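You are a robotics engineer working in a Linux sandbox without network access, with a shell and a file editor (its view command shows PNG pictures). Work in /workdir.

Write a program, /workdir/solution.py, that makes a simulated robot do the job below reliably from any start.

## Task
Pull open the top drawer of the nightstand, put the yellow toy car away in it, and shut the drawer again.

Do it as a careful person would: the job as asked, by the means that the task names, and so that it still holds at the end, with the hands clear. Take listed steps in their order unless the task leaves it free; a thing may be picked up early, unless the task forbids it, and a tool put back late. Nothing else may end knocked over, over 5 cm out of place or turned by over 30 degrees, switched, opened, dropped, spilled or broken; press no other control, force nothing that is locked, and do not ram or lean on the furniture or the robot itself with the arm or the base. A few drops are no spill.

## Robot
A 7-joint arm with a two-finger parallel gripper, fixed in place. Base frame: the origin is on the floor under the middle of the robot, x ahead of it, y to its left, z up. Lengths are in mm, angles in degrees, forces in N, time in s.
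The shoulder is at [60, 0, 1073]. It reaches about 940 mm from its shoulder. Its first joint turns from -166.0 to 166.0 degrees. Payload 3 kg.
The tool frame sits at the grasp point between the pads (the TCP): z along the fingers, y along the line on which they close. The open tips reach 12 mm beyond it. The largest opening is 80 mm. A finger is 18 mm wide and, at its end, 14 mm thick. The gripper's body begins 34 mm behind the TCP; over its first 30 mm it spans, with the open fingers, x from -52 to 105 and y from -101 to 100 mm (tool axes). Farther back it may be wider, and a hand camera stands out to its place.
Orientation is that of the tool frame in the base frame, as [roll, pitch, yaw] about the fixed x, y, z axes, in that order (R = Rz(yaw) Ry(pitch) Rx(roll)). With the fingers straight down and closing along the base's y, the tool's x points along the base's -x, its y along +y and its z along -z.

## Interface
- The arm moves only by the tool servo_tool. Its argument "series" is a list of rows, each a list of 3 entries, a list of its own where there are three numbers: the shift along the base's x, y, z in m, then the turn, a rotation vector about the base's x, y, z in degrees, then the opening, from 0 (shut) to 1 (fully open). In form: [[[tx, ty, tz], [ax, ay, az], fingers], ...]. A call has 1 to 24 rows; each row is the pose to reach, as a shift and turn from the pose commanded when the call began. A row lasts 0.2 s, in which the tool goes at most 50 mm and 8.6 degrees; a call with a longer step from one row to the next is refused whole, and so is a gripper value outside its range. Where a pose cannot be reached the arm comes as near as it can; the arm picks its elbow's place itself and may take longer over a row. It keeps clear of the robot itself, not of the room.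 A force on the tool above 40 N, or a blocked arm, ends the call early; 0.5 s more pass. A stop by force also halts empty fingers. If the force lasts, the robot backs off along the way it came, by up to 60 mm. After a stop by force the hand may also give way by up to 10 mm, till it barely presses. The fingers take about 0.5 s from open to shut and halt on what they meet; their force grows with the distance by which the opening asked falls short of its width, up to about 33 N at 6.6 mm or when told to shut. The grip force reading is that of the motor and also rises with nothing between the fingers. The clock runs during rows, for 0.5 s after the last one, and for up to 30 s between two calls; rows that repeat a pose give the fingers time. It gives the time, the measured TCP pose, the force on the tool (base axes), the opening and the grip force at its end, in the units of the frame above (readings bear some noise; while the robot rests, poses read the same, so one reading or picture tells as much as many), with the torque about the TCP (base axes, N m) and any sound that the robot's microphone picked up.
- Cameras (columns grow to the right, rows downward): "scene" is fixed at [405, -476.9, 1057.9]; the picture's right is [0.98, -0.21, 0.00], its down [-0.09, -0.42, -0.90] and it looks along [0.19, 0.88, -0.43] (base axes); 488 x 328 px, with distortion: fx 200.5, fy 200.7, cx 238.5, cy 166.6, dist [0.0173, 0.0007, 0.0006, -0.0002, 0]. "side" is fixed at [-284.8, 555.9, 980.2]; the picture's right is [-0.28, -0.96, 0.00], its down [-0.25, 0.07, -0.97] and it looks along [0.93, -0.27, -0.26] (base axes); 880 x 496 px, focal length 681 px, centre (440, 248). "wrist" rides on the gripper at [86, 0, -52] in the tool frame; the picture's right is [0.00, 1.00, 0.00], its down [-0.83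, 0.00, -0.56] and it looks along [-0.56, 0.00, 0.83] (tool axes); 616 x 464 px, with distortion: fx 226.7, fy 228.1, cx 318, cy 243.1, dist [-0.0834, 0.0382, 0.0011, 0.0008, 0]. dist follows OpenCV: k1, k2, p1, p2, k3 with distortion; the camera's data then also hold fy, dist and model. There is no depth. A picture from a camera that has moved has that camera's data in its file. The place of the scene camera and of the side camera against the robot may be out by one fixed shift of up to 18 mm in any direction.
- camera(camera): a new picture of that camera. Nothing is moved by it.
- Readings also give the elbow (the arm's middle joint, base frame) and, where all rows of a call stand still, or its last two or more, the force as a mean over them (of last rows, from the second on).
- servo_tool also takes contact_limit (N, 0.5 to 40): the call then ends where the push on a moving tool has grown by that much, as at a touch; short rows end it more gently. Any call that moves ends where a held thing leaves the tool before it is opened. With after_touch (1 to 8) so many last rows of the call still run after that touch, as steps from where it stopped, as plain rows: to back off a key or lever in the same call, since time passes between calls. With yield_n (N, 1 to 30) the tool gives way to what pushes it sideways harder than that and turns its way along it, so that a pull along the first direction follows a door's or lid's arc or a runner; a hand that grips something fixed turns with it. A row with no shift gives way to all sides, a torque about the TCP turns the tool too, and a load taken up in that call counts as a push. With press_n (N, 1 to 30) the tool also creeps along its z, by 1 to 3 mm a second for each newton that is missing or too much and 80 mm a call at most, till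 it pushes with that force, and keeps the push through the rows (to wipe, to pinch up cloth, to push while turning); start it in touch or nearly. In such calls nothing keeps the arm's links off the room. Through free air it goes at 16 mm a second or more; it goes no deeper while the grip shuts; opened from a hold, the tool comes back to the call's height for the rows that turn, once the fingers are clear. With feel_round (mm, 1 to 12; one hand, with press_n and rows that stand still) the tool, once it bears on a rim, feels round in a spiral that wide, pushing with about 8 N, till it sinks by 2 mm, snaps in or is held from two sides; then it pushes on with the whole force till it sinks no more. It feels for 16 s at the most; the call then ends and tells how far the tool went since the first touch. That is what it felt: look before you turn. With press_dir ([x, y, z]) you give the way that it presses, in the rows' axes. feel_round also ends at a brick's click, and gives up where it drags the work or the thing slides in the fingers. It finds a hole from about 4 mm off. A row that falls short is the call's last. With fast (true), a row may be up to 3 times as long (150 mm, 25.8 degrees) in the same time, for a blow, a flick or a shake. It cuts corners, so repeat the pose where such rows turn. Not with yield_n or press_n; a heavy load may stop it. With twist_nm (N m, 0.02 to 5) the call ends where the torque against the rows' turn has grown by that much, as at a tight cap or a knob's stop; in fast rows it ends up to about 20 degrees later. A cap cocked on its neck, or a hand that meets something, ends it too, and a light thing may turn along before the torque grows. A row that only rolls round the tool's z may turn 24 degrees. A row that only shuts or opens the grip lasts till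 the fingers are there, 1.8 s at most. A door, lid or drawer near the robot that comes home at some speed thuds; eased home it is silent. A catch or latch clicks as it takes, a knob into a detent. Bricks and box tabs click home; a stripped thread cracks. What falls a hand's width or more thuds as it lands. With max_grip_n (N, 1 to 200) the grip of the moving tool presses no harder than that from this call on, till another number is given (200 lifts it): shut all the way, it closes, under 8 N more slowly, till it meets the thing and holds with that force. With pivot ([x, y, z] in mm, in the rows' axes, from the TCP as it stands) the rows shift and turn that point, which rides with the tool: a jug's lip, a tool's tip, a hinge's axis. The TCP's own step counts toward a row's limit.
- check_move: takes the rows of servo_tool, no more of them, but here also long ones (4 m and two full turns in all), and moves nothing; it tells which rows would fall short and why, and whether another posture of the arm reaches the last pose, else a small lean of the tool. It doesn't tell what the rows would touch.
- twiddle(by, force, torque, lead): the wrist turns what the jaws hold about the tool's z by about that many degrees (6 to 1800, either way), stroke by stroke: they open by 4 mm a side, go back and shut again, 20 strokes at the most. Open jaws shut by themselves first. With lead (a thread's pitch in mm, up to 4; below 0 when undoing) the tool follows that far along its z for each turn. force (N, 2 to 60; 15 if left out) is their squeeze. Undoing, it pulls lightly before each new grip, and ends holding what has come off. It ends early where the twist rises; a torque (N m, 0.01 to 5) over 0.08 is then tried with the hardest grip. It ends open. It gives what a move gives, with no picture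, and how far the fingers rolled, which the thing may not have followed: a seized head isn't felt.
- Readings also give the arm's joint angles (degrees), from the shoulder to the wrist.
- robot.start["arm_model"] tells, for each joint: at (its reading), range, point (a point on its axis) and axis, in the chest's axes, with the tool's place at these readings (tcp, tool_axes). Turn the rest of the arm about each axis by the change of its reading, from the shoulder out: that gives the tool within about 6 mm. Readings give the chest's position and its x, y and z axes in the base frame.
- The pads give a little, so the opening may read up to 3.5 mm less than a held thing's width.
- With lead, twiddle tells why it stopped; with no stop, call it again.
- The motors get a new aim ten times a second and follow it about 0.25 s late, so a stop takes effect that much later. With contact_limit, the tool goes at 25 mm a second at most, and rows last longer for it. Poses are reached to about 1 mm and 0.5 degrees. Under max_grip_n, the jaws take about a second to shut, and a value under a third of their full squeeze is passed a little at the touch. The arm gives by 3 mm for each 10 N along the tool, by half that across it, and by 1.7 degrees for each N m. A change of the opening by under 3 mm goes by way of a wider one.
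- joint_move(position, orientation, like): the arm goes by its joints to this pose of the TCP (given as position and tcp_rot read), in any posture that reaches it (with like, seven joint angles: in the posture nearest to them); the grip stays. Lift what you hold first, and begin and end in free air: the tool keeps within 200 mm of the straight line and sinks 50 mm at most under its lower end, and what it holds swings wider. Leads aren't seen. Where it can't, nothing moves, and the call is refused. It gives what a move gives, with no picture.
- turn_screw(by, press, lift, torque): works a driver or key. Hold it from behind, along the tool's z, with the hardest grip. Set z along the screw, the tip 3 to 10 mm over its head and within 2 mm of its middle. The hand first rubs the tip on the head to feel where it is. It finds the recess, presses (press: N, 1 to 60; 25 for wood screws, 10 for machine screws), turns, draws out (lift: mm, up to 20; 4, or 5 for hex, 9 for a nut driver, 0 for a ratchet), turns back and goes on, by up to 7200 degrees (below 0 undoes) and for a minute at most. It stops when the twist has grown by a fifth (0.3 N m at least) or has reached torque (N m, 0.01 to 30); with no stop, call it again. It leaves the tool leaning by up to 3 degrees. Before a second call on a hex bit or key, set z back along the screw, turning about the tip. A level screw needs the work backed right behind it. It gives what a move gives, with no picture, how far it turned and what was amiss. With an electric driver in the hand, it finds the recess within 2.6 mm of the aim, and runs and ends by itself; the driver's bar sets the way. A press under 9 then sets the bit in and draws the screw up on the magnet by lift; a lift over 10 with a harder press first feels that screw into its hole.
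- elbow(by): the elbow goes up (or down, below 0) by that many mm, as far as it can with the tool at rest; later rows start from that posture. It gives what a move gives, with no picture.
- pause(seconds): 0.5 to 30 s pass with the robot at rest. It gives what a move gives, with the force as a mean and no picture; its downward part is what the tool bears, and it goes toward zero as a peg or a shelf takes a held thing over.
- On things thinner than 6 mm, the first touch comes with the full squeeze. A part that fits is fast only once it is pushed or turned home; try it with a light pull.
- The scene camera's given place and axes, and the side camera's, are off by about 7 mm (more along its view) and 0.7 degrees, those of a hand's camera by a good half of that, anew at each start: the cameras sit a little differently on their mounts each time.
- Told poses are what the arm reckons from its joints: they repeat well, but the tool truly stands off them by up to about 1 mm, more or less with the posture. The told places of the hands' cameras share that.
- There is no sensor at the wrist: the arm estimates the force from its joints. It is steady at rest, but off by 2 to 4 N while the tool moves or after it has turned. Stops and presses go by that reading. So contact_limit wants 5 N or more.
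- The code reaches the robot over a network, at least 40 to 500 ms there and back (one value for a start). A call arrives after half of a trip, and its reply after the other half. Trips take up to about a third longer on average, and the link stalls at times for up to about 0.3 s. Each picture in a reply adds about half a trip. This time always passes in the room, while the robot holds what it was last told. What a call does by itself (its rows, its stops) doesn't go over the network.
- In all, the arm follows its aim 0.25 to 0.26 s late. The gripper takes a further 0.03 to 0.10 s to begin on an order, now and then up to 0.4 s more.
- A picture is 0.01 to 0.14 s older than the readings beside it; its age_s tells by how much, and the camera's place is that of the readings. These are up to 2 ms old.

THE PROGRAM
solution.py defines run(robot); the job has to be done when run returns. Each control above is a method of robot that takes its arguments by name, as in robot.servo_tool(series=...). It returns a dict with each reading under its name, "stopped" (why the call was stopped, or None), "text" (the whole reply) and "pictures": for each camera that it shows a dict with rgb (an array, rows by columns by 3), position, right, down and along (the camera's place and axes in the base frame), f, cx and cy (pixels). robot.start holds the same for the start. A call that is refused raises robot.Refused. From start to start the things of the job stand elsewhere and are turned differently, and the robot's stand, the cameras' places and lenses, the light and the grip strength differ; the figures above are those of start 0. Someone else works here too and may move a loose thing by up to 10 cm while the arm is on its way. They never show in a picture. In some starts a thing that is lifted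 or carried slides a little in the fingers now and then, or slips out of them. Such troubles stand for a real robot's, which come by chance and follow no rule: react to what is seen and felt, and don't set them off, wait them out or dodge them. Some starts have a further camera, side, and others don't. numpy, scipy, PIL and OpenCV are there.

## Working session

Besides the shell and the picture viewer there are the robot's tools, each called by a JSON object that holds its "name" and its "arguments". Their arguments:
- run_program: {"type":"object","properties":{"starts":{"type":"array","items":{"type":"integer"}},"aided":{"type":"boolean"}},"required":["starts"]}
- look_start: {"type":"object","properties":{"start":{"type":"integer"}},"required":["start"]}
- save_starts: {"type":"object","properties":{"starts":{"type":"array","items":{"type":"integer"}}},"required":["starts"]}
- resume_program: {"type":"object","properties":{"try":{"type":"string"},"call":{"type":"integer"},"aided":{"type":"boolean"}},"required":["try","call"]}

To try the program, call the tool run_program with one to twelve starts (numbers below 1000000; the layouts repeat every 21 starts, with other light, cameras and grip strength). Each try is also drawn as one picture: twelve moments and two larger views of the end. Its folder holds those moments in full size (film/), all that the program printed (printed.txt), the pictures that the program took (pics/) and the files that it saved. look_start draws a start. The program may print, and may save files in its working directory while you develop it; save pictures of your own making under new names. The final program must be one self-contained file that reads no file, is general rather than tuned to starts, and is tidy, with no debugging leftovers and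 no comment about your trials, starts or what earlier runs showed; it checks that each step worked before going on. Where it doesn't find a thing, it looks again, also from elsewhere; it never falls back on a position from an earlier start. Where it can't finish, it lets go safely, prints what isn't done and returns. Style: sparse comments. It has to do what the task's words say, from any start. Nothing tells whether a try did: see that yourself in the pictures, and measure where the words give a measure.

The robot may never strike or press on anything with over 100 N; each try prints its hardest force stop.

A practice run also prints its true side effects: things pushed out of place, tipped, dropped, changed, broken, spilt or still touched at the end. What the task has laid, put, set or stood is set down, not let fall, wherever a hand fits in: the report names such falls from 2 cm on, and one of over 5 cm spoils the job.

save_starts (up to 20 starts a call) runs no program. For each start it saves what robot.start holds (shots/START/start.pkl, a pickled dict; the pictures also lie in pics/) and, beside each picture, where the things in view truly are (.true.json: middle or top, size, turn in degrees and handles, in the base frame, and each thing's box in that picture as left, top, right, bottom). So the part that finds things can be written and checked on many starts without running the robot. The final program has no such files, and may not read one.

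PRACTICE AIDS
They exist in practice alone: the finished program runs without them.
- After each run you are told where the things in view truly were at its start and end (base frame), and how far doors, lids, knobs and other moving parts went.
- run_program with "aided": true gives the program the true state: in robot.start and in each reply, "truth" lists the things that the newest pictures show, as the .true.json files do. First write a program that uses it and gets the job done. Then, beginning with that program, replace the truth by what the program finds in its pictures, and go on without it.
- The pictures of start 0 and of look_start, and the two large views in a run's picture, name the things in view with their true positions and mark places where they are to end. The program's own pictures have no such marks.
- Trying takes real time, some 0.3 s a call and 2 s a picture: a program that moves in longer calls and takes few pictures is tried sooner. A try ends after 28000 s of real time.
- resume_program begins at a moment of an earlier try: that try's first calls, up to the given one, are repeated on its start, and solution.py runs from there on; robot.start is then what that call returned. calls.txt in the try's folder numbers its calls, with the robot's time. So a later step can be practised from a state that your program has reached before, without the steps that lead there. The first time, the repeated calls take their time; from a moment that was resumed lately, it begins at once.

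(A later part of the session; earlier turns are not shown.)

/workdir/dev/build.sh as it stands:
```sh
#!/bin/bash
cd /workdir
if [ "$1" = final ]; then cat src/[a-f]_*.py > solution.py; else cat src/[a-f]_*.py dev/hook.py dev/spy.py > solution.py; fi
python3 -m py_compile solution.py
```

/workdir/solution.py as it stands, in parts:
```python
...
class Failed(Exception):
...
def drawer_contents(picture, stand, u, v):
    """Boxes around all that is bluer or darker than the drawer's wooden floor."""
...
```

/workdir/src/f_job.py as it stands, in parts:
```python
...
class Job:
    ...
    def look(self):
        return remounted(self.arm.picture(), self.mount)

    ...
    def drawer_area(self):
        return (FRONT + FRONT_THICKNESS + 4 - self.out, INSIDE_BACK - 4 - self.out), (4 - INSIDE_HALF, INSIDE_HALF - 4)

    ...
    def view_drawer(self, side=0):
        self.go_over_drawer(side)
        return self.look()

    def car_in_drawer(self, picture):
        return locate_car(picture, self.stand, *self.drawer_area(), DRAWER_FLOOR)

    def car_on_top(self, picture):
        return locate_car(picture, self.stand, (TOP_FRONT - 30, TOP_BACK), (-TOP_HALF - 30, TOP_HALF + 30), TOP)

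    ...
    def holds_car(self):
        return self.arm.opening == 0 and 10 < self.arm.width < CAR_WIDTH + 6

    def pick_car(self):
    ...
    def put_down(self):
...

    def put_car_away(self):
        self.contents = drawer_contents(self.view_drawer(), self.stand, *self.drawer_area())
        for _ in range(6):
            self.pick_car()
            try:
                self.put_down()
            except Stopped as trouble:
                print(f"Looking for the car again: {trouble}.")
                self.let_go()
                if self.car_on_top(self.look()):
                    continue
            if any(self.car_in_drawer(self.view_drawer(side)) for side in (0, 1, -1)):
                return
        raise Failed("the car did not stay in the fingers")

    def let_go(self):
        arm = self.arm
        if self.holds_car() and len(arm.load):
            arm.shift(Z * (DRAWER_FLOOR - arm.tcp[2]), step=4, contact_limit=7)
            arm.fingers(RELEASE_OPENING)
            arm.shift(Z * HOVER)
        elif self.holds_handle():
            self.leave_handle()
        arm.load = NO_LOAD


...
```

```bash
cd /workdir; cat src/a_head.py src/c_arm.py; ls -d */024_start168 024_start168 2>/dev/null; cat $(ls -d */024_start168 2>/dev/null | head -1)/calls.txt | cut -c1-220
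```

```text
"""Open the nightstand's top drawer, put the yellow toy car in it and shut it again.

Lengths are in mm and angles in degrees. The nightstand's frame has its origin on the floor
under the middle of the shut top handle: u points into the nightstand, v to the left, z up.
"""
from collections import namedtuple

import cv2
import numpy as np
from scipy import ndimage
from scipy.optimize import least_squares
from scipy.spatial.transform import Rotation

X, Y, Z = np.eye(3)

TOP, TOP_UNDER, TOP_FRONT, TOP_BACK, TOP_HALF = 691.0, 654.4, 16.5, 395.0, 276.7
FRONT, FRONT_THICKNESS, DRAWER_HALF = 28.3, 20.0, 184.8
GAP_HEIGHTS = (619.7, 465.1, 431.1, 280.1, 246.5, 93.0)
BAR_HEIGHTS = (542.0, 356.0, 170.0)
BAR_LENGTH, BAR_THICKNESS = 168.0, 11.0
DRAWER_FLOOR, SIDE_HEIGHT, INSIDE_HALF, INSIDE_BACK = 486.0, 595.0, 153.0, 340.0
CAR_LENGTH, CAR_WIDTH, CAR_HEIGHT = 72.0, 28.0, 20.0
MAX_OPENING, HANDLE_OPENING, CAR_OPENING, RELEASE_OPENING = 80.0, 40.0, 48.0, 40.0
FINGER_ROW = 295  # the hand fills the wrist picture below this row


class Failed(Exception):
    pass


class Stopped(Failed):
    pass


def rot(axis, degrees):
    a = np.radians(degrees)
    k = np.array([[0, -axis[2], axis[1]], [axis[2], 0, -axis[0]], [-axis[1], axis[0], 0]])
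    return np.eye(3) + np.sin(a) * k + (1 - np.cos(a)) * k @ k


def turn_between(start, end):
    return Rotation.from_matrix(end @ start.T).as_rotvec(degrees=True)


def heading(vector):
    return np.degrees(np.arctan2(vector[1], vector[0]))


def asin(value):
    return np.degrees(np.arcsin(np.clip(value, -1, 1)))


def beyond(value, limit):
    return np.maximum(value - limit, 0)


def tool_axes(azimuth, pitch, camera_ahead):
    """Fingers toward azimuth, pitched down from level, closing horizontally."""
    level = np.column_stack([Z, -Y, X] if camera_ahead else [-Z, Y, X])
    return rot(Z, azimuth) @ rot(Y, pitch) @ level


# ---------------------------------------------------------------- arm

NO_LOAD = np.zeros((0, 4))


class Arm:
    def __init__(self, robot):
        self.robot = robot
        self.state = robot.start
        self.opening = MAX_OPENING
        self.load = NO_LOAD
        model, chest = robot.start["arm_model"], np.array(robot.start["chest position"])
        self.zero = np.array(model["at"])
        self.low, self.high = np.array(model["range"]).T
        self.points = np.array(model["point"]) + chest
        self.joint_axes = np.array([a / np.linalg.norm(a) for a in model["axis"]])
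        self.zero_tcp = np.array(model["tcp"]) + chest
        self.zero_axes = Rotation.from_matrix(np.transpose(model["tool_axes"])).as_matrix()
        self.shoulder = self.points[0]

    @property
    def tcp(self):
        return np.array(self.state["position"], float)

    @property
    def axes(self):
        return Rotation.from_euler("xyz", self.state["tcp_rot"], degrees=True).as_matrix()

    @property
    def joints(self):
        return np.array(self.state["joint angles"], float)

    @property
    def force(self):
        return np.array(self.state["wrist_force"], float)

    @property
    def width(self):
        return self.state["width"]

    def forward(self, joints):
        """TCP, tool axes, and a point on and the direction of each joint's axis."""
        turn, shift, points, axes = np.eye(3), np.zeros(3), [], []
        for point, axis, angle in zip(self.points, self.joint_axes, joints - self.zero):
            points.append(turn @ point + shift)
            axes.append(turn @ axis)
            turn = turn @ rot(axis, angle)
            shift = points[-1] - turn @ point
        return turn @ self.zero_tcp + shift, turn @ self.zero_axes, points, axes

    def clearances(self, joints, boxes, opening):
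        """TCP, tool axes and the room left between the arm and each box."""
        tcp, axes, points, pivots = self.forward(joints)
        hand = np.vstack([HAND + HAND_SPREAD * opening, self.load])
        forearm = points[5] - FOREARM[:, :1] * pivots[4] + FOREARM[:, 1:2] * pivots[5]
        centres = np.vstack([hand[:, :3] @ axes.T + tcp, forearm])
        radii = np.r_[hand[:, 3], FOREARM[:, 2]]
        return tcp, axes, (box_distances(centres, boxes) - radii[:, None]).min(0)

    def solve(self, residual, seeds):
        """Joint angles (of one or several postures in a row) with the least residual, and its cost."""
        count = len(seeds[0]) // 7
        low, high = np.tile(self.low + 0.5, count), np.tile(self.high - 0.5, count)
        fits = [least_squares(residual, np.clip(seed, low + 1, high - 1), bounds=(low, high),
                              x_scale=10, ftol=1e-4, max_nfev=70) for seed in seeds]
        best = min(fits, key=lambda fit: fit.cost)
        return best.x, best.cost

    def strain(self, joints):
        """Residuals that keep the elbow up and the joints off their ends."""
        near_end = beyond(np.maximum(self.low - joints, joints - self.high), -8)
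        return np.r_[joints[2] * 0.04, near_end * 0.15]

    def posture(self, tcp, axes, boxes, seed, room=25):
        """A posture close to the given pose that leaves room around the arm."""
        def residual(joints):
            at, turned, clear = self.clearances(joints, boxes, max(self.opening, HANDLE_OPENING))
            return np.r_[(at - tcp) * 0.15, turn_between(turned, axes) * 0.2, beyond(room, clear) * weight,
                         (joints - seed) * 0.015, self.strain(joints)]
        joints = seed
        for weight in (0, 0.7):
            joints = self.solve(residual, [joints])[0]
        return joints

    def route(self, goal, boxes, room):
        """Waypoints in joint space that lead to goal clear of the boxes."""
        start = self.joints
        ends = [(q, self.clearances(q, boxes, self.opening)) for q in (start, goal)]

        def free(a, b):
            for q in np.linspace(a, b, int(np.abs(b - a).max() / 2) + 3)[1:]:
                needed = np.min([clear - 1.5 + 0.3 * np.abs(q - end).max() for end, (_, _, clear) in ends], axis=0)
                if (self.clearances(q, boxes, self.opening)[2] < np.minimum(needed, room)).any():
                    return False
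            return True

        if free(start, goal):
            return [goal]
        rng = np.random.default_rng(0)
        vias = start + (goal - start) * rng.uniform(0, 1, (400, 1))
        spread = np.minimum([15, 25, 8, 25, 30, 25, 30], 2 + 0.3 * np.abs(goal - start).max())
        vias += rng.normal(size=(400, 7)) * rng.uniform(0.1, 1, (400, 1)) * spread

        def detour(via):
            tcp = self.forward(via)[0]
            return sum(np.linalg.norm(via - q) + 0.3 * np.linalg.norm(tcp - at) for q, (at, _, _) in ends)

        for via in sorted(np.clip(vias, self.low + 2, self.high - 2), key=detour):
            if free(via, start) and free(via, goal):
                return [via, goal]
        if room > 4:
            return self.route(goal, boxes, room / 2)
        raise Failed("there is no clear way for the arm")

    def travel(self, goal, boxes):
        if self.clearances(goal, boxes, self.opening)[2].min() < -1:
            raise Failed("there is no room for the arm")
        room = np.clip(0.35 * np.abs(goal - self.joints)[:6].max(), 4, 60)
        for waypoint in self.route(goal, boxes, room):
            steps = int(np.ceil((np.abs(waypoint - self.joints) / [50, 40, 50, 50, 60, 60, 100]).max()))
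            for joints in np.linspace(self.joints, waypoint, steps + 1)[1:]:
                why = self.swing(joints)
                if why:
                    raise Stopped(why)

    def swing(self, joints):
        tcp, axes = self.forward(joints)[:2]
        try:
            self.state = self.robot.joint_move(
                position=tcp.tolist(), like=joints.tolist(),
                orientation=Rotation.from_matrix(axes).as_euler("xyz", degrees=True).tolist())
            return self.state["stopped"]
        except self.robot.Refused:
            # the same way for the tool, with the elbow left to the robot
            way = np.linspace(self.joints, joints, 6)[1:]
            return next(filter(None, (self.move(*self.forward(q)[:2], contact_limit=20) for q in way)), None)

    def shift(self, shift, turn=np.zeros(3), step=20, **options):
        """Straight move in rows of `step` mm. Returns why it was stopped, or None."""
        count = int(max(np.linalg.norm(shift) / step, np.linalg.norm(turn) / 6)) + 1
        for done in range(0, count, 24):
            rows = [[(shift * k / count / 1000).tolist(), (turn * k / count).tolist(), self.opening / MAX_OPENING]
                    for k in range(1, min(count - done, 24) + 1)]
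            self.state = self.robot.servo_tool(series=rows, **options)
            if self.state["stopped"]:
                break
        return self.state["stopped"]

    def move(self, tcp, axes, **options):
        return self.shift(tcp - self.tcp, turn_between(self.axes, axes), **options)

    def fingers(self, *openings):
        self.opening = openings[-1]
        self.state = self.robot.servo_tool(
            series=[[[0, 0, 0], [0, 0, 0], opening / MAX_OPENING] for opening in (*openings, self.opening)])

    def grip(self, width):
        self.fingers(width + 8, width + 4, width, width - 4, 0)

    def picture(self, camera="wrist"):
        return self.robot.camera(camera=camera)["pictures"][camera]


runs/024_start168
1 9.4 s joint_move
2 9.7 s camera
3 12.2 s joint_move
4 13.9 s joint_move
5 14.1 s camera
6 17.4 s joint_move
7 17.7 s camera
8 24.3 s servo_tool
9 28.2 s joint_move
10 30.4 s joint_move
11 32.7 s joint_move
12 33.0 s camera
13 35.1 s joint_move
14 37.3 s servo_tool
15 41.1 s servo_tool
16 42.7 s servo_tool
17 48.4 s servo_tool
18 51.0 s servo_tool
19 52.1 s servo_tool
20 55.0 s joint_move
21 57.0 s joint_move
22 60.1 s joint_move
23 60.4 s camera
24 62.9 s joint_move
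25 63.2 s camera
26 75.2 s servo_tool
27 78.3 s joint_move
28 78.6 s camera
29 81.0 s servo_tool
30 84.8 s servo_tool
31 85.8 s servo_tool
32 90.8 s servo_tool
33 92.6 s servo_tool
34 93.8 s servo_tool
35 94.1 s camera
36 96.7 s servo_tool
37 99.6 s joint_move
38 102.4 s joint_move
39 105.1 s joint_move
40 105.4 s camera
41 107.4 s servo_tool
42 110.1 s servo_tool
43 112.2 s servo_tool
44 115.0 s servo_tool
45 116.1 s joint_move
46 117.5 s joint_move
47 118.8 s joint_move
48 119.9 s joint_move
49 120.2 s camera
50 123.8 s joint_move
51 127.0 s joint_move
52 130.3 s joint_move
53 130.6 s camera
54 132.2 s servo_tool
55 133.2 s joint_move
56 138.6 s joint_move
57 140.6 s joint_move
58 142.8 s joint_move
59 144.9 s joint_move
60 147.1 s servo_tool
61 150.8 s servo_tool
62 152.4 s servo_tool
63 157.9 s servo_tool
64 160.1 s servo_tool
65 162.1 s servo_tool
66 164.1 s servo_tool
67 166.1 s servo_tool
68 168.1 s servo_tool
69 170.1 s servo_tool
70 172.2 s servo_tool
71 175.2 s servo_tool
72 176.4 s servo_tool
73 178.0 s joint_move
```

```bash
cd /workdir; cp solution.py dev/final_db44.py; python3 - <<'E'
p='src/f_job.py'
s=open(p).read()
old=s[s.index("    def put_car_away(self):"):s.index("    def let_go(self):")]
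new='''    def put_car_away(self):
        self.contents = drawer_contents(self.view_drawer(), self.stand, *self.drawer_area())
        for _ in range(6):
            self.pick_car()
            dropped = False
            try:
                self.put_down()
            except Stopped as trouble:
                print(f"Looking for the car again: {trouble}.")
                dropped = len(self.arm.load) > 0 and not self.holds_car()
                self.let_go()
                if self.car_on_top(self.look()):
                    continue
            if any(self.car_in_drawer(self.view_drawer(side)) for side in (0, 1, -1)):
                if dropped:
                    print("Not done: setting the car down. It slipped out of the fingers and fell into the drawer.")
                return
        raise Failed("the car did not stay in the fingers")

'''
open(p,'w').write(s.replace(old,new))
E
dev/build.sh final; md5sum solution.py; diff dev/final_db44.py solution.py
```

```text
909b6c3cdd78e1aaa164eb4b1b8044e0  solution.py
927a928
>             dropped = False
931a933
>                 dropped = len(self.arm.load) > 0 and not self.holds_car()
935a938,939
>                 if dropped:
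>                     print("Not done: setting the car down. It slipped out of the fingers and fell into the drawer.")
```

{"name": "run_program", "arguments": {"starts": [179,180,181,182,183,184,185,186,187,188]}}

```text
start 179: the program ran to its end; ended at 185 s after 80 calls; force stops 0; side effects: none; picture: runs/025_start179/film.png
truly, at the start (base frame, mm): top nightstand drawer middle [917.0, 21.0, 523.0], slid to -0.0 (shut 0.0, open 250.0); toy car middle [889.0, -228.0, 703.0], turned -171.0 degrees
truly, at the end (base frame, mm): top nightstand drawer middle [917.0, 21.0, 523.0], slid to -0.0 (shut 0.0, open 250.0); toy car middle [935.0, 9.0, 498.0], turned 136.0 degrees; front wheel middle [920.0, 23.0, 492.0], turned to 537.0 degrees (shut 0.0, open 360.0); front wheel middle [846.0, -53.0, 742.0], turned to 0.0 degrees (shut 0.0, open 360.0); toy car middle [856.0, -72.0, 747.0], turned 118.0 degrees; rear wheel middle [866.0, -90.0, 742.0], turned to 0.0 degrees (shut 0.0, open 360.0); middle nightstand drawer middle [917.0, 21.0, 337.0], slid to 0.0 (shut 0.0, open 250.0); big book middle [949.0, -12.0, 713.0], turned -65.0 degrees; toy car middle [901.0, -7.0, 826.0], turned -128.0 degrees; wooden box middle [964.0, 18.0, 768.0], turned -65.0 degrees; wooden lid middle [964.0, 18.0, 806.0], turned -65.0 degrees; baseball cap middle [936.0, 194.0, 799.0], turned -155.0 degrees
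truly, parts that move: top nightstand drawer slides from 0 (shut) to 250 (open) mm: -0 at the start, -0 to 244 on the way, -0 at the end; front wheel turns from 0 (shut) to 360 (open) degrees: -0 at the start, -0 to 532.3 on the way, 532.3 at the end; front wheel turns from 0 (shut) to 360 (open) degrees: -0 at the start, -0 to -0 on the way, -0 at the end; front wheel turns from 0 (shut) to 360 (open) degrees: 0 at the start, 0 to 0 on the way, 0 at the end; rear wheel turns from 0 (shut) to 360 (open) degrees: 0 at the start, 0 to 513.7 on the way, 0 at the end; front wheel turns from 0 (shut) to 360 (open) degrees: 0 at the start, 0 to 0 on the way, 0 at the end; rear wheel turns from 0 (shut) to 360 (open) degrees: 0 at the start, 0 to 0 on the way, 0 at the end; rear wheel turns from 0 (shut) to 360 (open) degrees: 0 at the start, 0 to 0 on the way, 0 at the end

start 180: the program ran to its end; ended at 187 s after 90 calls; force stops 0; side effects: none; picture: runs/025_start180/film.png
truly, at the start (base frame, mm): top nightstand drawer middle [775.0, 310.0, 523.0], slid to -0.0 (shut 0.0, open 250.0); toy car middle [926.0, 122.0, 703.0], turned 91.0 degrees; baseball cap middle [666.0, 446.0, 799.0], turned -110.0 degrees; rear wheel middle [780.0, 300.0, 821.0], turned to -0.0 degrees (shut 0.0, open 360.0); toy car middle [783.0, 279.0, 826.0], turned -83.0 degrees; front wheel middle [785.0, 258.0, 821.0], turned to -0.0 degrees (shut 0.0, open 360.0); wooden lid middle [811.0, 341.0, 806.0], turned -20.0 degrees; cage pendant middle [778.0, 382.0, 1248.0], turned -45.0 degrees; wooden box middle [811.0, 341.0, 768.0], turned -20.0 degrees; front wheel middle [777.0, 208.0, 742.0], turned to 0.0 degrees (shut 0.0, open 360.0); toy car middle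 [797.0, 201.0, 747.0], turned 163.0 degrees
truly, at the end (base frame, mm): top nightstand drawer middle [775.0, 310.0, 523.0], slid to -0.0 (shut 0.0, open 250.0); toy car middle [797.0, 317.0, 498.0], turned -178.0 degrees; front wheel middle [776.0, 316.0, 492.0], turned to -122.7 degrees (shut 0.0, open 360.0); front wheel middle [777.0, 208.0, 742.0], turned to 0.0 degrees (shut 0.0, open 360.0); toy car middle [797.0, 201.0, 747.0], turned 163.0 degrees; rear wheel middle [817.0, 195.0, 742.0], turned to 0.0 degrees (shut 0.0, open 360.0); middle nightstand drawer middle [775.0, 310.0, 337.0], slid to 0.0 (shut 0.0, open 250.0); big book middle [821.0, 310.0, 713.0], turned -20.0 degrees; front wheel middle [785.0, 258.0, 821.0], turned to -0.0 degrees (shut 0.0, open 360.0); toy car middle [783.0, 279.0, 826.0], turned -83.0 degrees; wooden box middle [811.0, 341.0, 768.0], turned -20.0 degrees; wooden lid middle [811.0, 341.0, 806.0], turned -20.0 degrees; baseball cap middle [666.0, 446.0, 799.0], turned -110.0 degrees
truly, parts that move: top nightstand drawer slides from 0 (shut) to 250 (open) mm: -0 at the start, -0 to 244.3 on the way, -0 at the end; rear wheel turns from 0 (shut) to 360 (open) degrees: -0 at the start, -146 to -0 on the way, 0 at the end; front wheel turns from 0 (shut) to 360 (open) degrees: -0 at the start, -0 to -0 on the way, -0 at the end; front wheel turns from 0 (shut) to 360 (open) degrees: 0 at the start, 0 to 0 on the way, 0 at the end; rear wheel turns from 0 (shut) to 360 (open) degrees: -0 at the start, -0 to -0 on the way, -0 at the end; rear wheel turns from 0 (shut) to 360 (open) degrees: 0 at the start, 0 to 0 on the way, 0 at the end; front wheel turns from 0 (shut) to 360 (open) degrees: 0 at the start, 0 to 0 on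 the way, 0 at the end; rear wheel turns from 0 (shut) to 360 (open) degrees: 0 at the start, 0 to 4.5 on the way, 4.5 at the end

start 181: the program ran to its end; ended at 162 s after 81 calls; force stops 0; side effects: none; picture: runs/025_start181/film.png
truly, at the start (base frame, mm): top nightstand drawer middle [867.0, 71.0, 523.0], slid to -0.0 (shut 0.0, open 250.0); toy car middle [836.0, -167.0, 703.0], turned 11.0 degrees
truly, at the end (base frame, mm): top nightstand drawer middle [867.0, 71.0, 523.0], slid to -0.0 (shut 0.0, open 250.0); toy car middle [891.0, 132.0, 498.0], turned 43.0 degrees; front wheel middle [796.0, -3.0, 742.0], turned to 0.0 degrees (shut 0.0, open 360.0); toy car middle [806.0, -22.0, 747.0], turned 118.0 degrees; rear wheel middle [816.0, -40.0, 742.0], turned to 0.0 degrees (shut 0.0, open 360.0); middle nightstand drawer middle [867.0, 71.0, 337.0], slid to 0.0 (shut 0.0, open 250.0); big book middle [899.0, 38.0, 713.0], turned -65.0 degrees; front wheel middle [838.0, 27.0, 821.0], turned to -0.0 degrees (shut 0.0, open 360.0); toy car middle [851.0, 43.0, 826.0], turned -128.0 degrees; wooden box middle [914.0, 68.0, 768.0], turned -65.0 degrees; wooden lid middle [914.0, 68.0, 806.0], turned -65.0 degrees; baseball cap middle [886.0, 244.0, 799.0], turned -155.0 degrees
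truly, parts that move: top nightstand drawer slides from 0 (shut) to 250 (open) mm: -0 at the start, -0 to 244.2 on the way, -0 at the end; front wheel turns from 0 (shut) to 360 (open) degrees: -0 at the start, -0 to -0 on the way, -0 at the end; rear wheel turns from 0 (shut) to 360 (open) degrees: -0 at the start, -58.9 to -0 on the way, 0 at the end; front wheel turns from 0 (shut) to 360 (open) degrees: 0 at the start, 0 to 0 on the way, 0 at the end; front wheel turns from 0 (shut) to 360 (open) degrees: 0 at the start, 0 to 1.8 on the way, 1.8 at the end; rear wheel turns from 0 (shut) to 360 (open) degrees: 0 at the start, 0 to 0 on the way, 0 at the end; rear wheel turns from 0 (shut) to 360 (open) degrees: 0 at the start, 0 to 0 on the way, 0 at the end; middle nightstand drawer slides from 0 (shut) to 250 (open) mm: 0 at the start, 0 to 0 on the way, 0 at the end

start 182: the program ran to its end; ended at 180 s after 81 calls; force stops 0; side effects: none; picture: runs/025_start182/film.png
truly, at the start (base frame, mm): top nightstand drawer middle [628.0, -669.0, 523.0], slid to -0.0 (shut 0.0, open 250.0); toy car middle [423.0, -789.0, 703.0], turned 143.0 degrees
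truly, at the end (base frame, mm): top nightstand drawer middle [628.0, -669.0, 523.0], slid to 0.1 (shut 0.0, open 250.0); toy car middle [630.0, -695.0, 498.0], turned 92.0 degrees; front wheel middle [629.0, -675.0, 492.0], turned to 387.6 degrees (shut 0.0, open 360.0); front wheel middle [526.0, -671.0, 742.0], turned to 0.0 degrees (shut 0.0, open 360.0); toy car middle [519.0, -691.0, 747.0], turned 73.0 degrees; rear wheel middle [513.0, -711.0, 742.0], turned to 0.0 degrees (shut 0.0, open 360.0); middle nightstand drawer middle [628.0, -668.0, 337.0], slid to 0.0 (shut 0.0, open 250.0); big book middle [628.0, -715.0, 713.0], turned -110.0 degrees; front wheel middle [576.0, -679.0, 821.0], turned to -0.0 degrees (shut 0.0, open 360.0); toy car middle [597.0, -677.0, 826.0], turned -173.0 degrees; wooden box middle [659.0, -705.0, 768.0], turned -110.0 degrees; rear wheel middle [618.0, -674.0, 821.0], turned to -0.0 degrees (shut 0.0, open 360.0); wooden lid middle [659.0, -705.0, 806.0], turned -110.0 degrees; baseball cap middle [764.0, -560.0, 799.0], turned 160.0 degrees
truly, parts that move: top nightstand drawer slides from 0 (shut) to 250 (open) mm: -0 at the start, -0 to 245.2 on the way, 0.1 at the end; front wheel turns from 0 (shut) to 360 (open) degrees: -0 at the start, -0 to -0 on the way, -0 at the end; front wheel turns from 0 (shut) to 360 (open) degrees: 0 at the start, 0 to 0 on the way, 0 at the end; rear wheel turns from 0 (shut) to 360 (open) degrees: -0 at the start, -0 to -0 on the way, -0 at the end; rear wheel turns from 0 (shut) to 360 (open) degrees: 0 at the start, 0 to 0 on the way, 0 at the end; front wheel turns from 0 (shut) to 360 (open) degrees: 0 at the start, 0 to 0 on the way, 0 at the end; rear wheel turns from 0 (shut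) to 360 (open) degrees: 0 at the start, -2.9 to 0 on the way, -2.9 at the end; middle nightstand drawer slides from 0 (shut) to 250 (open) mm: 0 at the start, 0 to 0 on the way, 0 at the end

start 183: the program ran to its end; ended at 135 s after 70 calls; force stops 0; side effects: none; picture: runs/025_start183/film.png
truly, at the start (base frame, mm): top nightstand drawer middle [967.0, -29.0, 523.0], slid to -0.0 (shut 0.0, open 250.0); toy car middle [852.0, -272.0, 703.0], turned 164.0 degrees
truly, at the end (base frame, mm): top nightstand drawer middle [966.0, -29.0, 523.0], slid to 0.4 (shut 0.0, open 250.0); toy car middle [986.0, 20.0, 498.0], turned -130.0 degrees; front wheel middle [972.0, 4.0, 492.0], turned to 56.2 degrees (shut 0.0, open 360.0); toy car middle [906.0, -122.0, 747.0], turned 118.0 degrees; rear wheel middle [999.0, 36.0, 492.0], turned to -28.1 degrees (shut 0.0, open 360.0); middle nightstand drawer middle [967.0, -29.0, 337.0], slid to 0.0 (shut 0.0, open 250.0); big book middle [999.0, -62.0, 713.0], turned -65.0 degrees; front wheel middle [938.0, -73.0, 821.0], turned to -0.0 degrees (shut 0.0, open 360.0); toy car middle [951.0, -57.0, 826.0], turned -128.0 degrees; wooden box middle [1014.0, -33.0, 768.0], turned -65.0 degrees; rear wheel middle [964.0, -40.0, 821.0], turned to -0.0 degrees (shut 0.0, open 360.0); wooden lid middle [1014.0, -33.0, 806.0], turned -65.0 degrees; baseball cap middle [986.0, 144.0, 799.0], turned -155.0 degrees
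truly, parts that move: top nightstand drawer slides from 0 (shut) to 250 (open) mm: -0 at the start, -0 to 243.9 on the way, 0.4 at the end; front wheel turns from 0 (shut) to 360 (open) degrees: -0 at the start, -0 to -0 on the way, -0 at the end; rear wheel turns from 0 (shut) to 360 (open) degrees: -0 at the start, -36 to -0 on the way, -28.1 at the end; front wheel turns from 0 (shut) to 360 (open) degrees: 0 at the start, 0 to 0 on the way, 0 at the end; rear wheel turns from 0 (shut) to 360 (open) degrees: -0 at the start, -0 to -0 on the way, -0 at the end; rear wheel turns from 0 (shut) to 360 (open) degrees: 0 at the start, 0 to 0 on the way, 0 at the end; front wheel turns from 0 (shut) to 360 (open) degrees: 0 at the start, 0 to 0 on the way, 0 at the end; rear wheel turns from 0 (shut) to 360 (open) degrees: 0 at the start, 0 to 0 on the way, 0 at the end

start 184: the program ran to its end; ended at 190 s after 90 calls; force stops 0; side effects: none; picture: runs/025_start184/film.png
truly, at the start (base frame, mm): top nightstand drawer middle [775.0, 310.0, 523.0], slid to -0.0 (shut 0.0, open 250.0); toy car middle [887.0, 105.0, 703.0], turned -131.0 degrees; front wheel middle [777.0, 207.0, 742.0], turned to 0.0 degrees (shut 0.0, open 360.0); front wheel middle [786.0, 258.0, 821.0], turned to -0.0 degrees (shut 0.0, open 360.0); toy car middle [783.0, 279.0, 826.0], turned -83.0 degrees; toy car middle [797.0, 201.0, 747.0], turned 163.0 degrees; rear wheel middle [780.0, 300.0, 821.0], turned to -0.0 degrees (shut 0.0, open 360.0); rear wheel middle [817.0, 195.0, 742.0], turned to 0.0 degrees (shut 0.0, open 360.0)
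truly, at the end (base frame, mm): top nightstand drawer middle [775.0, 309.0, 523.0], slid to 0.1 (shut 0.0, open 250.0); toy car middle [800.0, 310.0, 498.0], turned -179.0 degrees; front wheel middle [779.0, 309.0, 492.0], turned to 45.3 degrees (shut 0.0, open 360.0); front wheel middle [777.0, 207.0, 742.0], turned to 0.0 degrees (shut 0.0, open 360.0); toy car middle [797.0, 201.0, 747.0], turned 163.0 degrees; rear wheel middle [817.0, 195.0, 742.0], turned to 0.0 degrees (shut 0.0, open 360.0); middle nightstand drawer middle [775.0, 309.0, 337.0], slid to 0.0 (shut 0.0, open 250.0); big book middle [821.0, 310.0, 713.0], turned -20.0 degrees; front wheel middle [786.0, 258.0, 821.0], turned to -0.0 degrees (shut 0.0, open 360.0); toy car middle [783.0, 279.0, 826.0], turned -83.0 degrees; wooden box middle [811.0, 341.0, 768.0], turned -20.0 degrees; rear wheel middle [780.0, 300.0, 821.0], turned to -0.0 degrees (shut 0.0, open 360.0); wooden lid middle [811.0, 341.0, 806.0], turned -20.0 degrees; baseball cap middle [667.0, 446.0, 799.0], turned -110.0 degrees
truly, parts that move: top nightstand drawer slides from 0 (shut) to 250 (open) mm: -0 at the start, -0 to 244.3 on the way, 0.1 at the end; front wheel turns from 0 (shut) to 360 (open) degrees: 0 at the start, 0 to 0 on the way, 0 at the end; front wheel turns from 0 (shut) to 360 (open) degrees: -0 at the start, -0 to -0 on the way, -0 at the end; rear wheel turns from 0 (shut) to 360 (open) degrees: -0 at the start, -0 to -0 on the way, -0 at the end; rear wheel turns from 0 (shut) to 360 (open) degrees: 0 at the start, 0 to 0 on the way, 0 at the end; rear wheel turns from 0 (shut) to 360 (open) degrees: -0 at the start, -0 to 15.3 on the way, 15 at the end; front wheel turns from 0 (shut) to 360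 (open) degrees: 0 at the start, 0 to 0 on the way, 0 at the end; rear wheel turns from 0 (shut) to 360 (open) degrees: 0 at the start, 0 to 0 on the way, 0 at the end
Looking for the car again: the held thing left the tool; the commanded pose is now the measured one.

start 185: the program ran to its end; ended at 184 s after 89 calls; force stops 0; side effects: none; picture: runs/025_start185/film.png
truly, at the start (base frame, mm): top nightstand drawer middle [867.0, 71.0, 523.0], slid to -0.0 (shut 0.0, open 250.0); toy car middle [917.0, -174.0, 703.0], turned -119.0 degrees; front wheel middle [838.0, 27.0, 821.0], turned to -0.0 degrees (shut 0.0, open 360.0); toy car middle [851.0, 43.0, 826.0], turned -128.0 degrees; baseball cap middle [886.0, 244.0, 799.0], turned -155.0 degrees; toy car middle [806.0, -22.0, 747.0], turned 118.0 degrees
truly, at the end (base frame, mm): top nightstand drawer middle [867.0, 71.0, 523.0], slid to -0.0 (shut 0.0, open 250.0); toy car middle [887.0, 28.0, 498.0], turned 138.0 degrees; toy car middle [806.0, -22.0, 747.0], turned 118.0 degrees; middle nightstand drawer middle [867.0, 71.0, 337.0], slid to 0.0 (shut 0.0, open 250.0); big book middle [899.0, 38.0, 713.0], turned -65.0 degrees; toy car middle [851.0, 43.0, 826.0], turned -128.0 degrees; wooden box middle [914.0, 67.0, 768.0], turned -65.0 degrees; wooden lid middle [914.0, 67.0, 806.0], turned -65.0 degrees; baseball cap middle [886.0, 244.0, 799.0], turned -155.0 degrees
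truly, parts that move: top nightstand drawer slides from 0 (shut) to 250 (open) mm: -0 at the start, -0 to 243.5 on the way, -0 at the end; front wheel turns from 0 (shut) to 360 (open) degrees: -0 at the start, -10.7 to 171 on the way, 170.2 at the end; front wheel turns from 0 (shut) to 360 (open) degrees: -0 at the start, -0 to -0 on the way, -0 at the end; front wheel turns from 0 (shut) to 360 (open) degrees: 0 at the start, 0 to 0 on the way, 0 at the end; rear wheel turns from 0 (shut) to 360 (open) degrees: 0 at the start, -10.6 to 175.8 on the way, 135.3 at the end; front wheel turns from 0 (shut) to 360 (open) degrees: 0 at the start, 0 to 0 on the way, 0 at the end; middle nightstand drawer slides from 0 (shut) to 250 (open) mm: 0 at the start, 0 to 0 on the way, 0 at the end; bottom nightstand drawer slides from 0 (shut) to 250 (open) mm: -0 at the start, -0 to -0 on the way, -0 at the end

start 186: the program ran to its end; ended at 205 s after 94 calls; force stops 0; side effects: none; picture: runs/025_start186/film.png
truly, at the start (base frame, mm): top nightstand drawer middle [867.0, 71.0, 523.0], slid to -0.0 (shut 0.0, open 250.0); toy car middle [890.0, -160.0, 703.0], turned 4.0 degrees; front wheel middle [796.0, -3.0, 742.0], turned to 0.0 degrees (shut 0.0, open 360.0); toy car middle [806.0, -22.0, 747.0], turned 118.0 degrees; rear wheel middle [816.0, -40.0, 742.0], turned to 0.0 degrees (shut 0.0, open 360.0); front wheel middle [838.0, 27.0, 821.0], turned to -0.0 degrees (shut 0.0, open 360.0); toy car middle [851.0, 43.0, 826.0], turned -128.0 degrees; rear wheel middle [864.0, 60.0, 821.0], turned to -0.0 degrees (shut 0.0, open 360.0); rear wheel middle [869.0, -162.0, 697.0], turned to 0.0 degrees (shut 0.0, open 360.0); wooden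 lid middle [914.0, 67.0, 806.0], turned -65.0 degrees; big book middle [899.0, 38.0, 713.0], turned -65.0 degrees; wooden box middle [914.0, 67.0, 768.0], turned -65.0 degrees; front wheel middle [911.0, -159.0, 697.0], turned to 0.0 degrees (shut 0.0, open 360.0)
truly, at the end (base frame, mm): top nightstand drawer middle [867.0, 71.0, 523.0], slid to 0.2 (shut 0.0, open 250.0); toy car middle [892.0, 138.0, 498.0], turned 44.0 degrees; front wheel middle [796.0, -3.0, 742.0], turned to 0.1 degrees (shut 0.0, open 360.0); rear wheel middle [877.0, 124.0, 492.0], turned to -699.5 degrees (shut 0.0, open 360.0); toy car middle [806.0, -22.0, 747.0], turned 118.0 degrees; rear wheel middle [816.0, -40.0, 742.0], turned to 0.1 degrees (shut 0.0, open 360.0); front wheel middle [907.0, 153.0, 492.0], turned to -528.1 degrees (shut 0.0, open 360.0); middle nightstand drawer middle [867.0, 71.0, 337.0], slid to 0.0 (shut 0.0, open 250.0); big book middle [899.0, 38.0, 713.0], turned -65.0 degrees; front wheel middle [838.0, 27.0, 821.0], turned to 0.1 degrees (shut 0.0, open 360.0); toy car middle [851.0, 43.0, 826.0], turned -128.0 degrees; wooden box middle [915.0, 67.0, 768.0], turned -65.0 degrees; rear wheel middle [864.0, 60.0, 821.0], turned to 0.1 degrees (shut 0.0, open 360.0); wooden lid middle [915.0, 67.0, 806.0], turned -65.0 degrees; baseball cap middle [886.0, 244.0, 799.0], turned -155.0 degrees
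truly, parts that move: top nightstand drawer slides from 0 (shut) to 250 (open) mm: -0 at the start, -0 to 244.7 on the way, 0.2 at the end; front wheel turns from 0 (shut) to 360 (open) degrees: 0 at the start, 0 to 0.1 on the way, 0.1 at the end; rear wheel turns from 0 (shut) to 360 (open) degrees: 0 at the start, 0 to 0.1 on the way, 0.1 at the end; front wheel turns from 0 (shut) to 360 (open) degrees: -0 at the start, -0 to 0.1 on the way, 0.1 at the end; rear wheel turns from 0 (shut) to 360 (open) degrees: -0 at the start, -0 to 0.1 on the way, 0.1 at the end; rear wheel turns from 0 (shut) to 360 (open) degrees: 0 at the start, 0 to 0 on the way, 0 at the end; front wheel turns from 0 (shut) to 360 (open) degrees: 0 at the start, 0 to 0 on the way, 0 at the end; rear wheel turns from 0 (shut) to 360 (open) degrees: 0 at the start, -697.4 to 0 on the way, -697.1 at the end

start 187: the program ran to its end; ended at 132 s after 50 calls; force stops 0; side effects: none; picture: runs/025_start187/film.png
truly, at the start (base frame, mm): top nightstand drawer middle [669.0, 628.0, 523.0], slid to -0.0 (shut 0.0, open 250.0); toy car middle [800.0, 413.0, 703.0], turned -144.0 degrees
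truly, at the end (base frame, mm): top nightstand drawer middle [669.0, 628.0, 523.0], slid to -0.0 (shut 0.0, open 250.0); toy car middle [880.0, 470.0, 703.0], turned -144.0 degrees; front wheel middle [671.0, 525.0, 742.0], turned to 0.0 degrees (shut 0.0, open 360.0); toy car middle [691.0, 519.0, 747.0], turned 163.0 degrees; rear wheel middle [711.0, 513.0, 742.0], turned to 0.0 degrees (shut 0.0, open 360.0); middle nightstand drawer middle [669.0, 628.0, 337.0], slid to 0.0 (shut 0.0, open 250.0); big book middle [715.0, 628.0, 713.0], turned -20.0 degrees; front wheel middle [680.0, 576.0, 821.0], turned to -0.0 degrees (shut 0.0, open 360.0); toy car middle [677.0, 597.0, 826.0], turned -83.0 degrees; wooden box middle [705.0, 659.0, 768.0], turned -20.0 degrees; front wheel middle [863.0, 458.0, 697.0], turned to -942.7 degrees (shut 0.0, open 360.0); wooden lid middle [705.0, 659.0, 806.0], turned -20.0 degrees; baseball cap middle [560.0, 764.0, 799.0], turned -110.0 degrees; rear wheel middle [898.0, 482.0, 697.0], turned to -940.4 degrees (shut 0.0, open 360.0)
truly, parts that move: top nightstand drawer slides from 0 (shut) to 250 (open) mm: -0 at the start, -0 to 243.9 on the way, -0 at the end; front wheel turns from 0 (shut) to 360 (open) degrees: -0 at the start, -0 to -0 on the way, -0 at the end; front wheel turns from 0 (shut) to 360 (open) degrees: 0 at the start, 0 to 0 on the way, 0 at the end; rear wheel turns from 0 (shut) to 360 (open) degrees: 0 at the start, 0 to 0 on the way, 0 at the end; front wheel turns from 0 (shut) to 360 (open) degrees: 0 at the start, 0 to 0 on the way, 0 at the end; rear wheel turns from 0 (shut) to 360 (open) degrees: 0 at the start, 0 to 0 on the way, 0 at the end; rear wheel turns from 0 (shut) to 360 (open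) degrees: 0 at the start, 0 to 0 on the way, 0 at the end; middle nightstand drawer slides from 0 (shut) to 250 (open) mm: 0 at the start, 0 to 0 on the way, 0 at the end
Gave up: the car is out of reach.
Not done: putting the car in the drawer.

start 188: the program ran to its end; ended at 173 s after 71 calls; force stops 0; side effects: none; picture: runs/025_start188/film.png
truly, at the start (base frame, mm): top nightstand drawer middle [633.0, 734.0, 523.0], slid to -0.0 (shut 0.0, open 250.0); toy car middle [732.0, 492.0, 703.0], turned 83.0 degrees
truly, at the end (base frame, mm): top nightstand drawer middle [633.0, 734.0, 523.0], slid to -0.0 (shut 0.0, open 250.0); toy car middle [648.0, 747.0, 498.0], turned 2.0 degrees; front wheel middle [636.0, 632.0, 742.0], turned to 0.0 degrees (shut 0.0, open 360.0); rear wheel middle [627.0, 747.0, 492.0], turned to -86.1 degrees (shut 0.0, open 360.0); toy car middle [656.0, 626.0, 747.0], turned 163.0 degrees; rear wheel middle [676.0, 619.0, 742.0], turned to 0.0 degrees (shut 0.0, open 360.0); big book middle [679.0, 734.0, 713.0], turned -20.0 degrees; middle nightstand drawer middle [633.0, 734.0, 337.0], slid to 0.0 (shut 0.0, open 250.0); front wheel middle [644.0, 682.0, 821.0], turned to -0.0 degrees (shut 0.0, open 360.0); toy car middle [641.0, 703.0, 826.0], turned -83.0 degrees; rear wheel middle [639.0, 724.0, 821.0], turned to -0.0 degrees (shut 0.0, open 360.0); wooden box middle [669.0, 765.0, 768.0], turned -20.0 degrees; wooden lid middle [669.0, 765.0, 806.0], turned -20.0 degrees; baseball cap middle [525.0, 870.0, 799.0], turned -110.0 degrees
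truly, parts that move: top nightstand drawer slides from 0 (shut) to 250 (open) mm: -0 at the start, -0 to 244.4 on the way, -0 at the end; front wheel turns from 0 (shut) to 360 (open) degrees: -0 at the start, -0 to -0 on the way, -0 at the end; front wheel turns from 0 (shut) to 360 (open) degrees: 0 at the start, 0 to 0 on the way, 0 at the end; rear wheel turns from 0 (shut) to 360 (open) degrees: -0 at the start, -0 to -0 on the way, -0 at the end; rear wheel turns from 0 (shut) to 360 (open) degrees: 0 at the start, 0 to 0 on the way, 0 at the end; front wheel turns from 0 (shut) to 360 (open) degrees: 0 at the start, 0 to 0 on the way, 0 at the end; rear wheel turns from 0 (shut) to 360 (open) degrees: 0 at the start, 0 to 0 on the way, 0 at the end; middle nightstand drawer slides from 0 (shut) to 250 (open) mm: 0 at the start, 0 to 0 on the way, 0 at the end
```

```bash
cd /workdir/runs/025_start187; cat calls.txt; ls pics film; cat printed.txt
```

```text
1 10.6 s joint_move
2 10.9 s camera
3 13.5 s joint_move
4 15.2 s joint_move
5 15.5 s camera
6 18.9 s joint_move
7 19.2 s camera
8 25.8 s servo_tool
9 29.4 s joint_move
10 31.6 s joint_move
11 33.7 s joint_move
12 34.1 s camera
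13 36.3 s joint_move
14 38.7 s servo_tool
15 41.6 s servo_tool
16 43.5 s servo_tool
17 49.0 s servo_tool
18 51.6 s servo_tool
19 52.8 s servo_tool
20 56.9 s joint_move
21 59.8 s joint_move
22 62.7 s joint_move
23 63.0 s camera
24 65.4 s joint_move
25 65.7 s camera
26 67.9 s servo_tool
27 69.8 s joint_move
28 70.1 s camera
29 80.7 s servo_tool
30 82.2 s joint_move
31 84.0 s joint_move
32 85.8 s joint_move
33 92.8 s joint_move
34 95.5 s joint_move
35 98.0 s joint_move
36 99.7 s joint_move
37 101.3 s joint_move
38 103.5 s servo_tool
39 106.5 s servo_tool
40 108.3 s servo_tool
41 113.7 s servo_tool
42 115.9 s servo_tool
43 117.9 s servo_tool
44 119.9 s servo_tool
45 121.9 s servo_tool
46 123.9 s servo_tool
47 126.0 s servo_tool
48 128.9 s servo_tool
49 130.3 s servo_tool
50 131.9 s joint_move
film:
00_0s.png
01_19s.png
02_26s.png
03_39s.png
04_57s.png
05_63s.png
06_81s.png
07_86s.png
08_98s.png
09_114s.png
10_120s.png
11_132s.png

pics:
000_scene.json
000_scene.png
000_side.json
000_side.png
000_wrist.json
000_wrist.png
003_wrist.json
003_wrist.png
006_wrist.json
006_wrist.png
009_wrist.json
009_wrist.png
016_wrist.json
016_wrist.png
031_wrist.json
031_wrist.png
033_wrist.json
033_wrist.png
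037_wrist.json
037_wrist.png
Gave up: the car is out of reach.
Not done: putting the car in the drawer.
```

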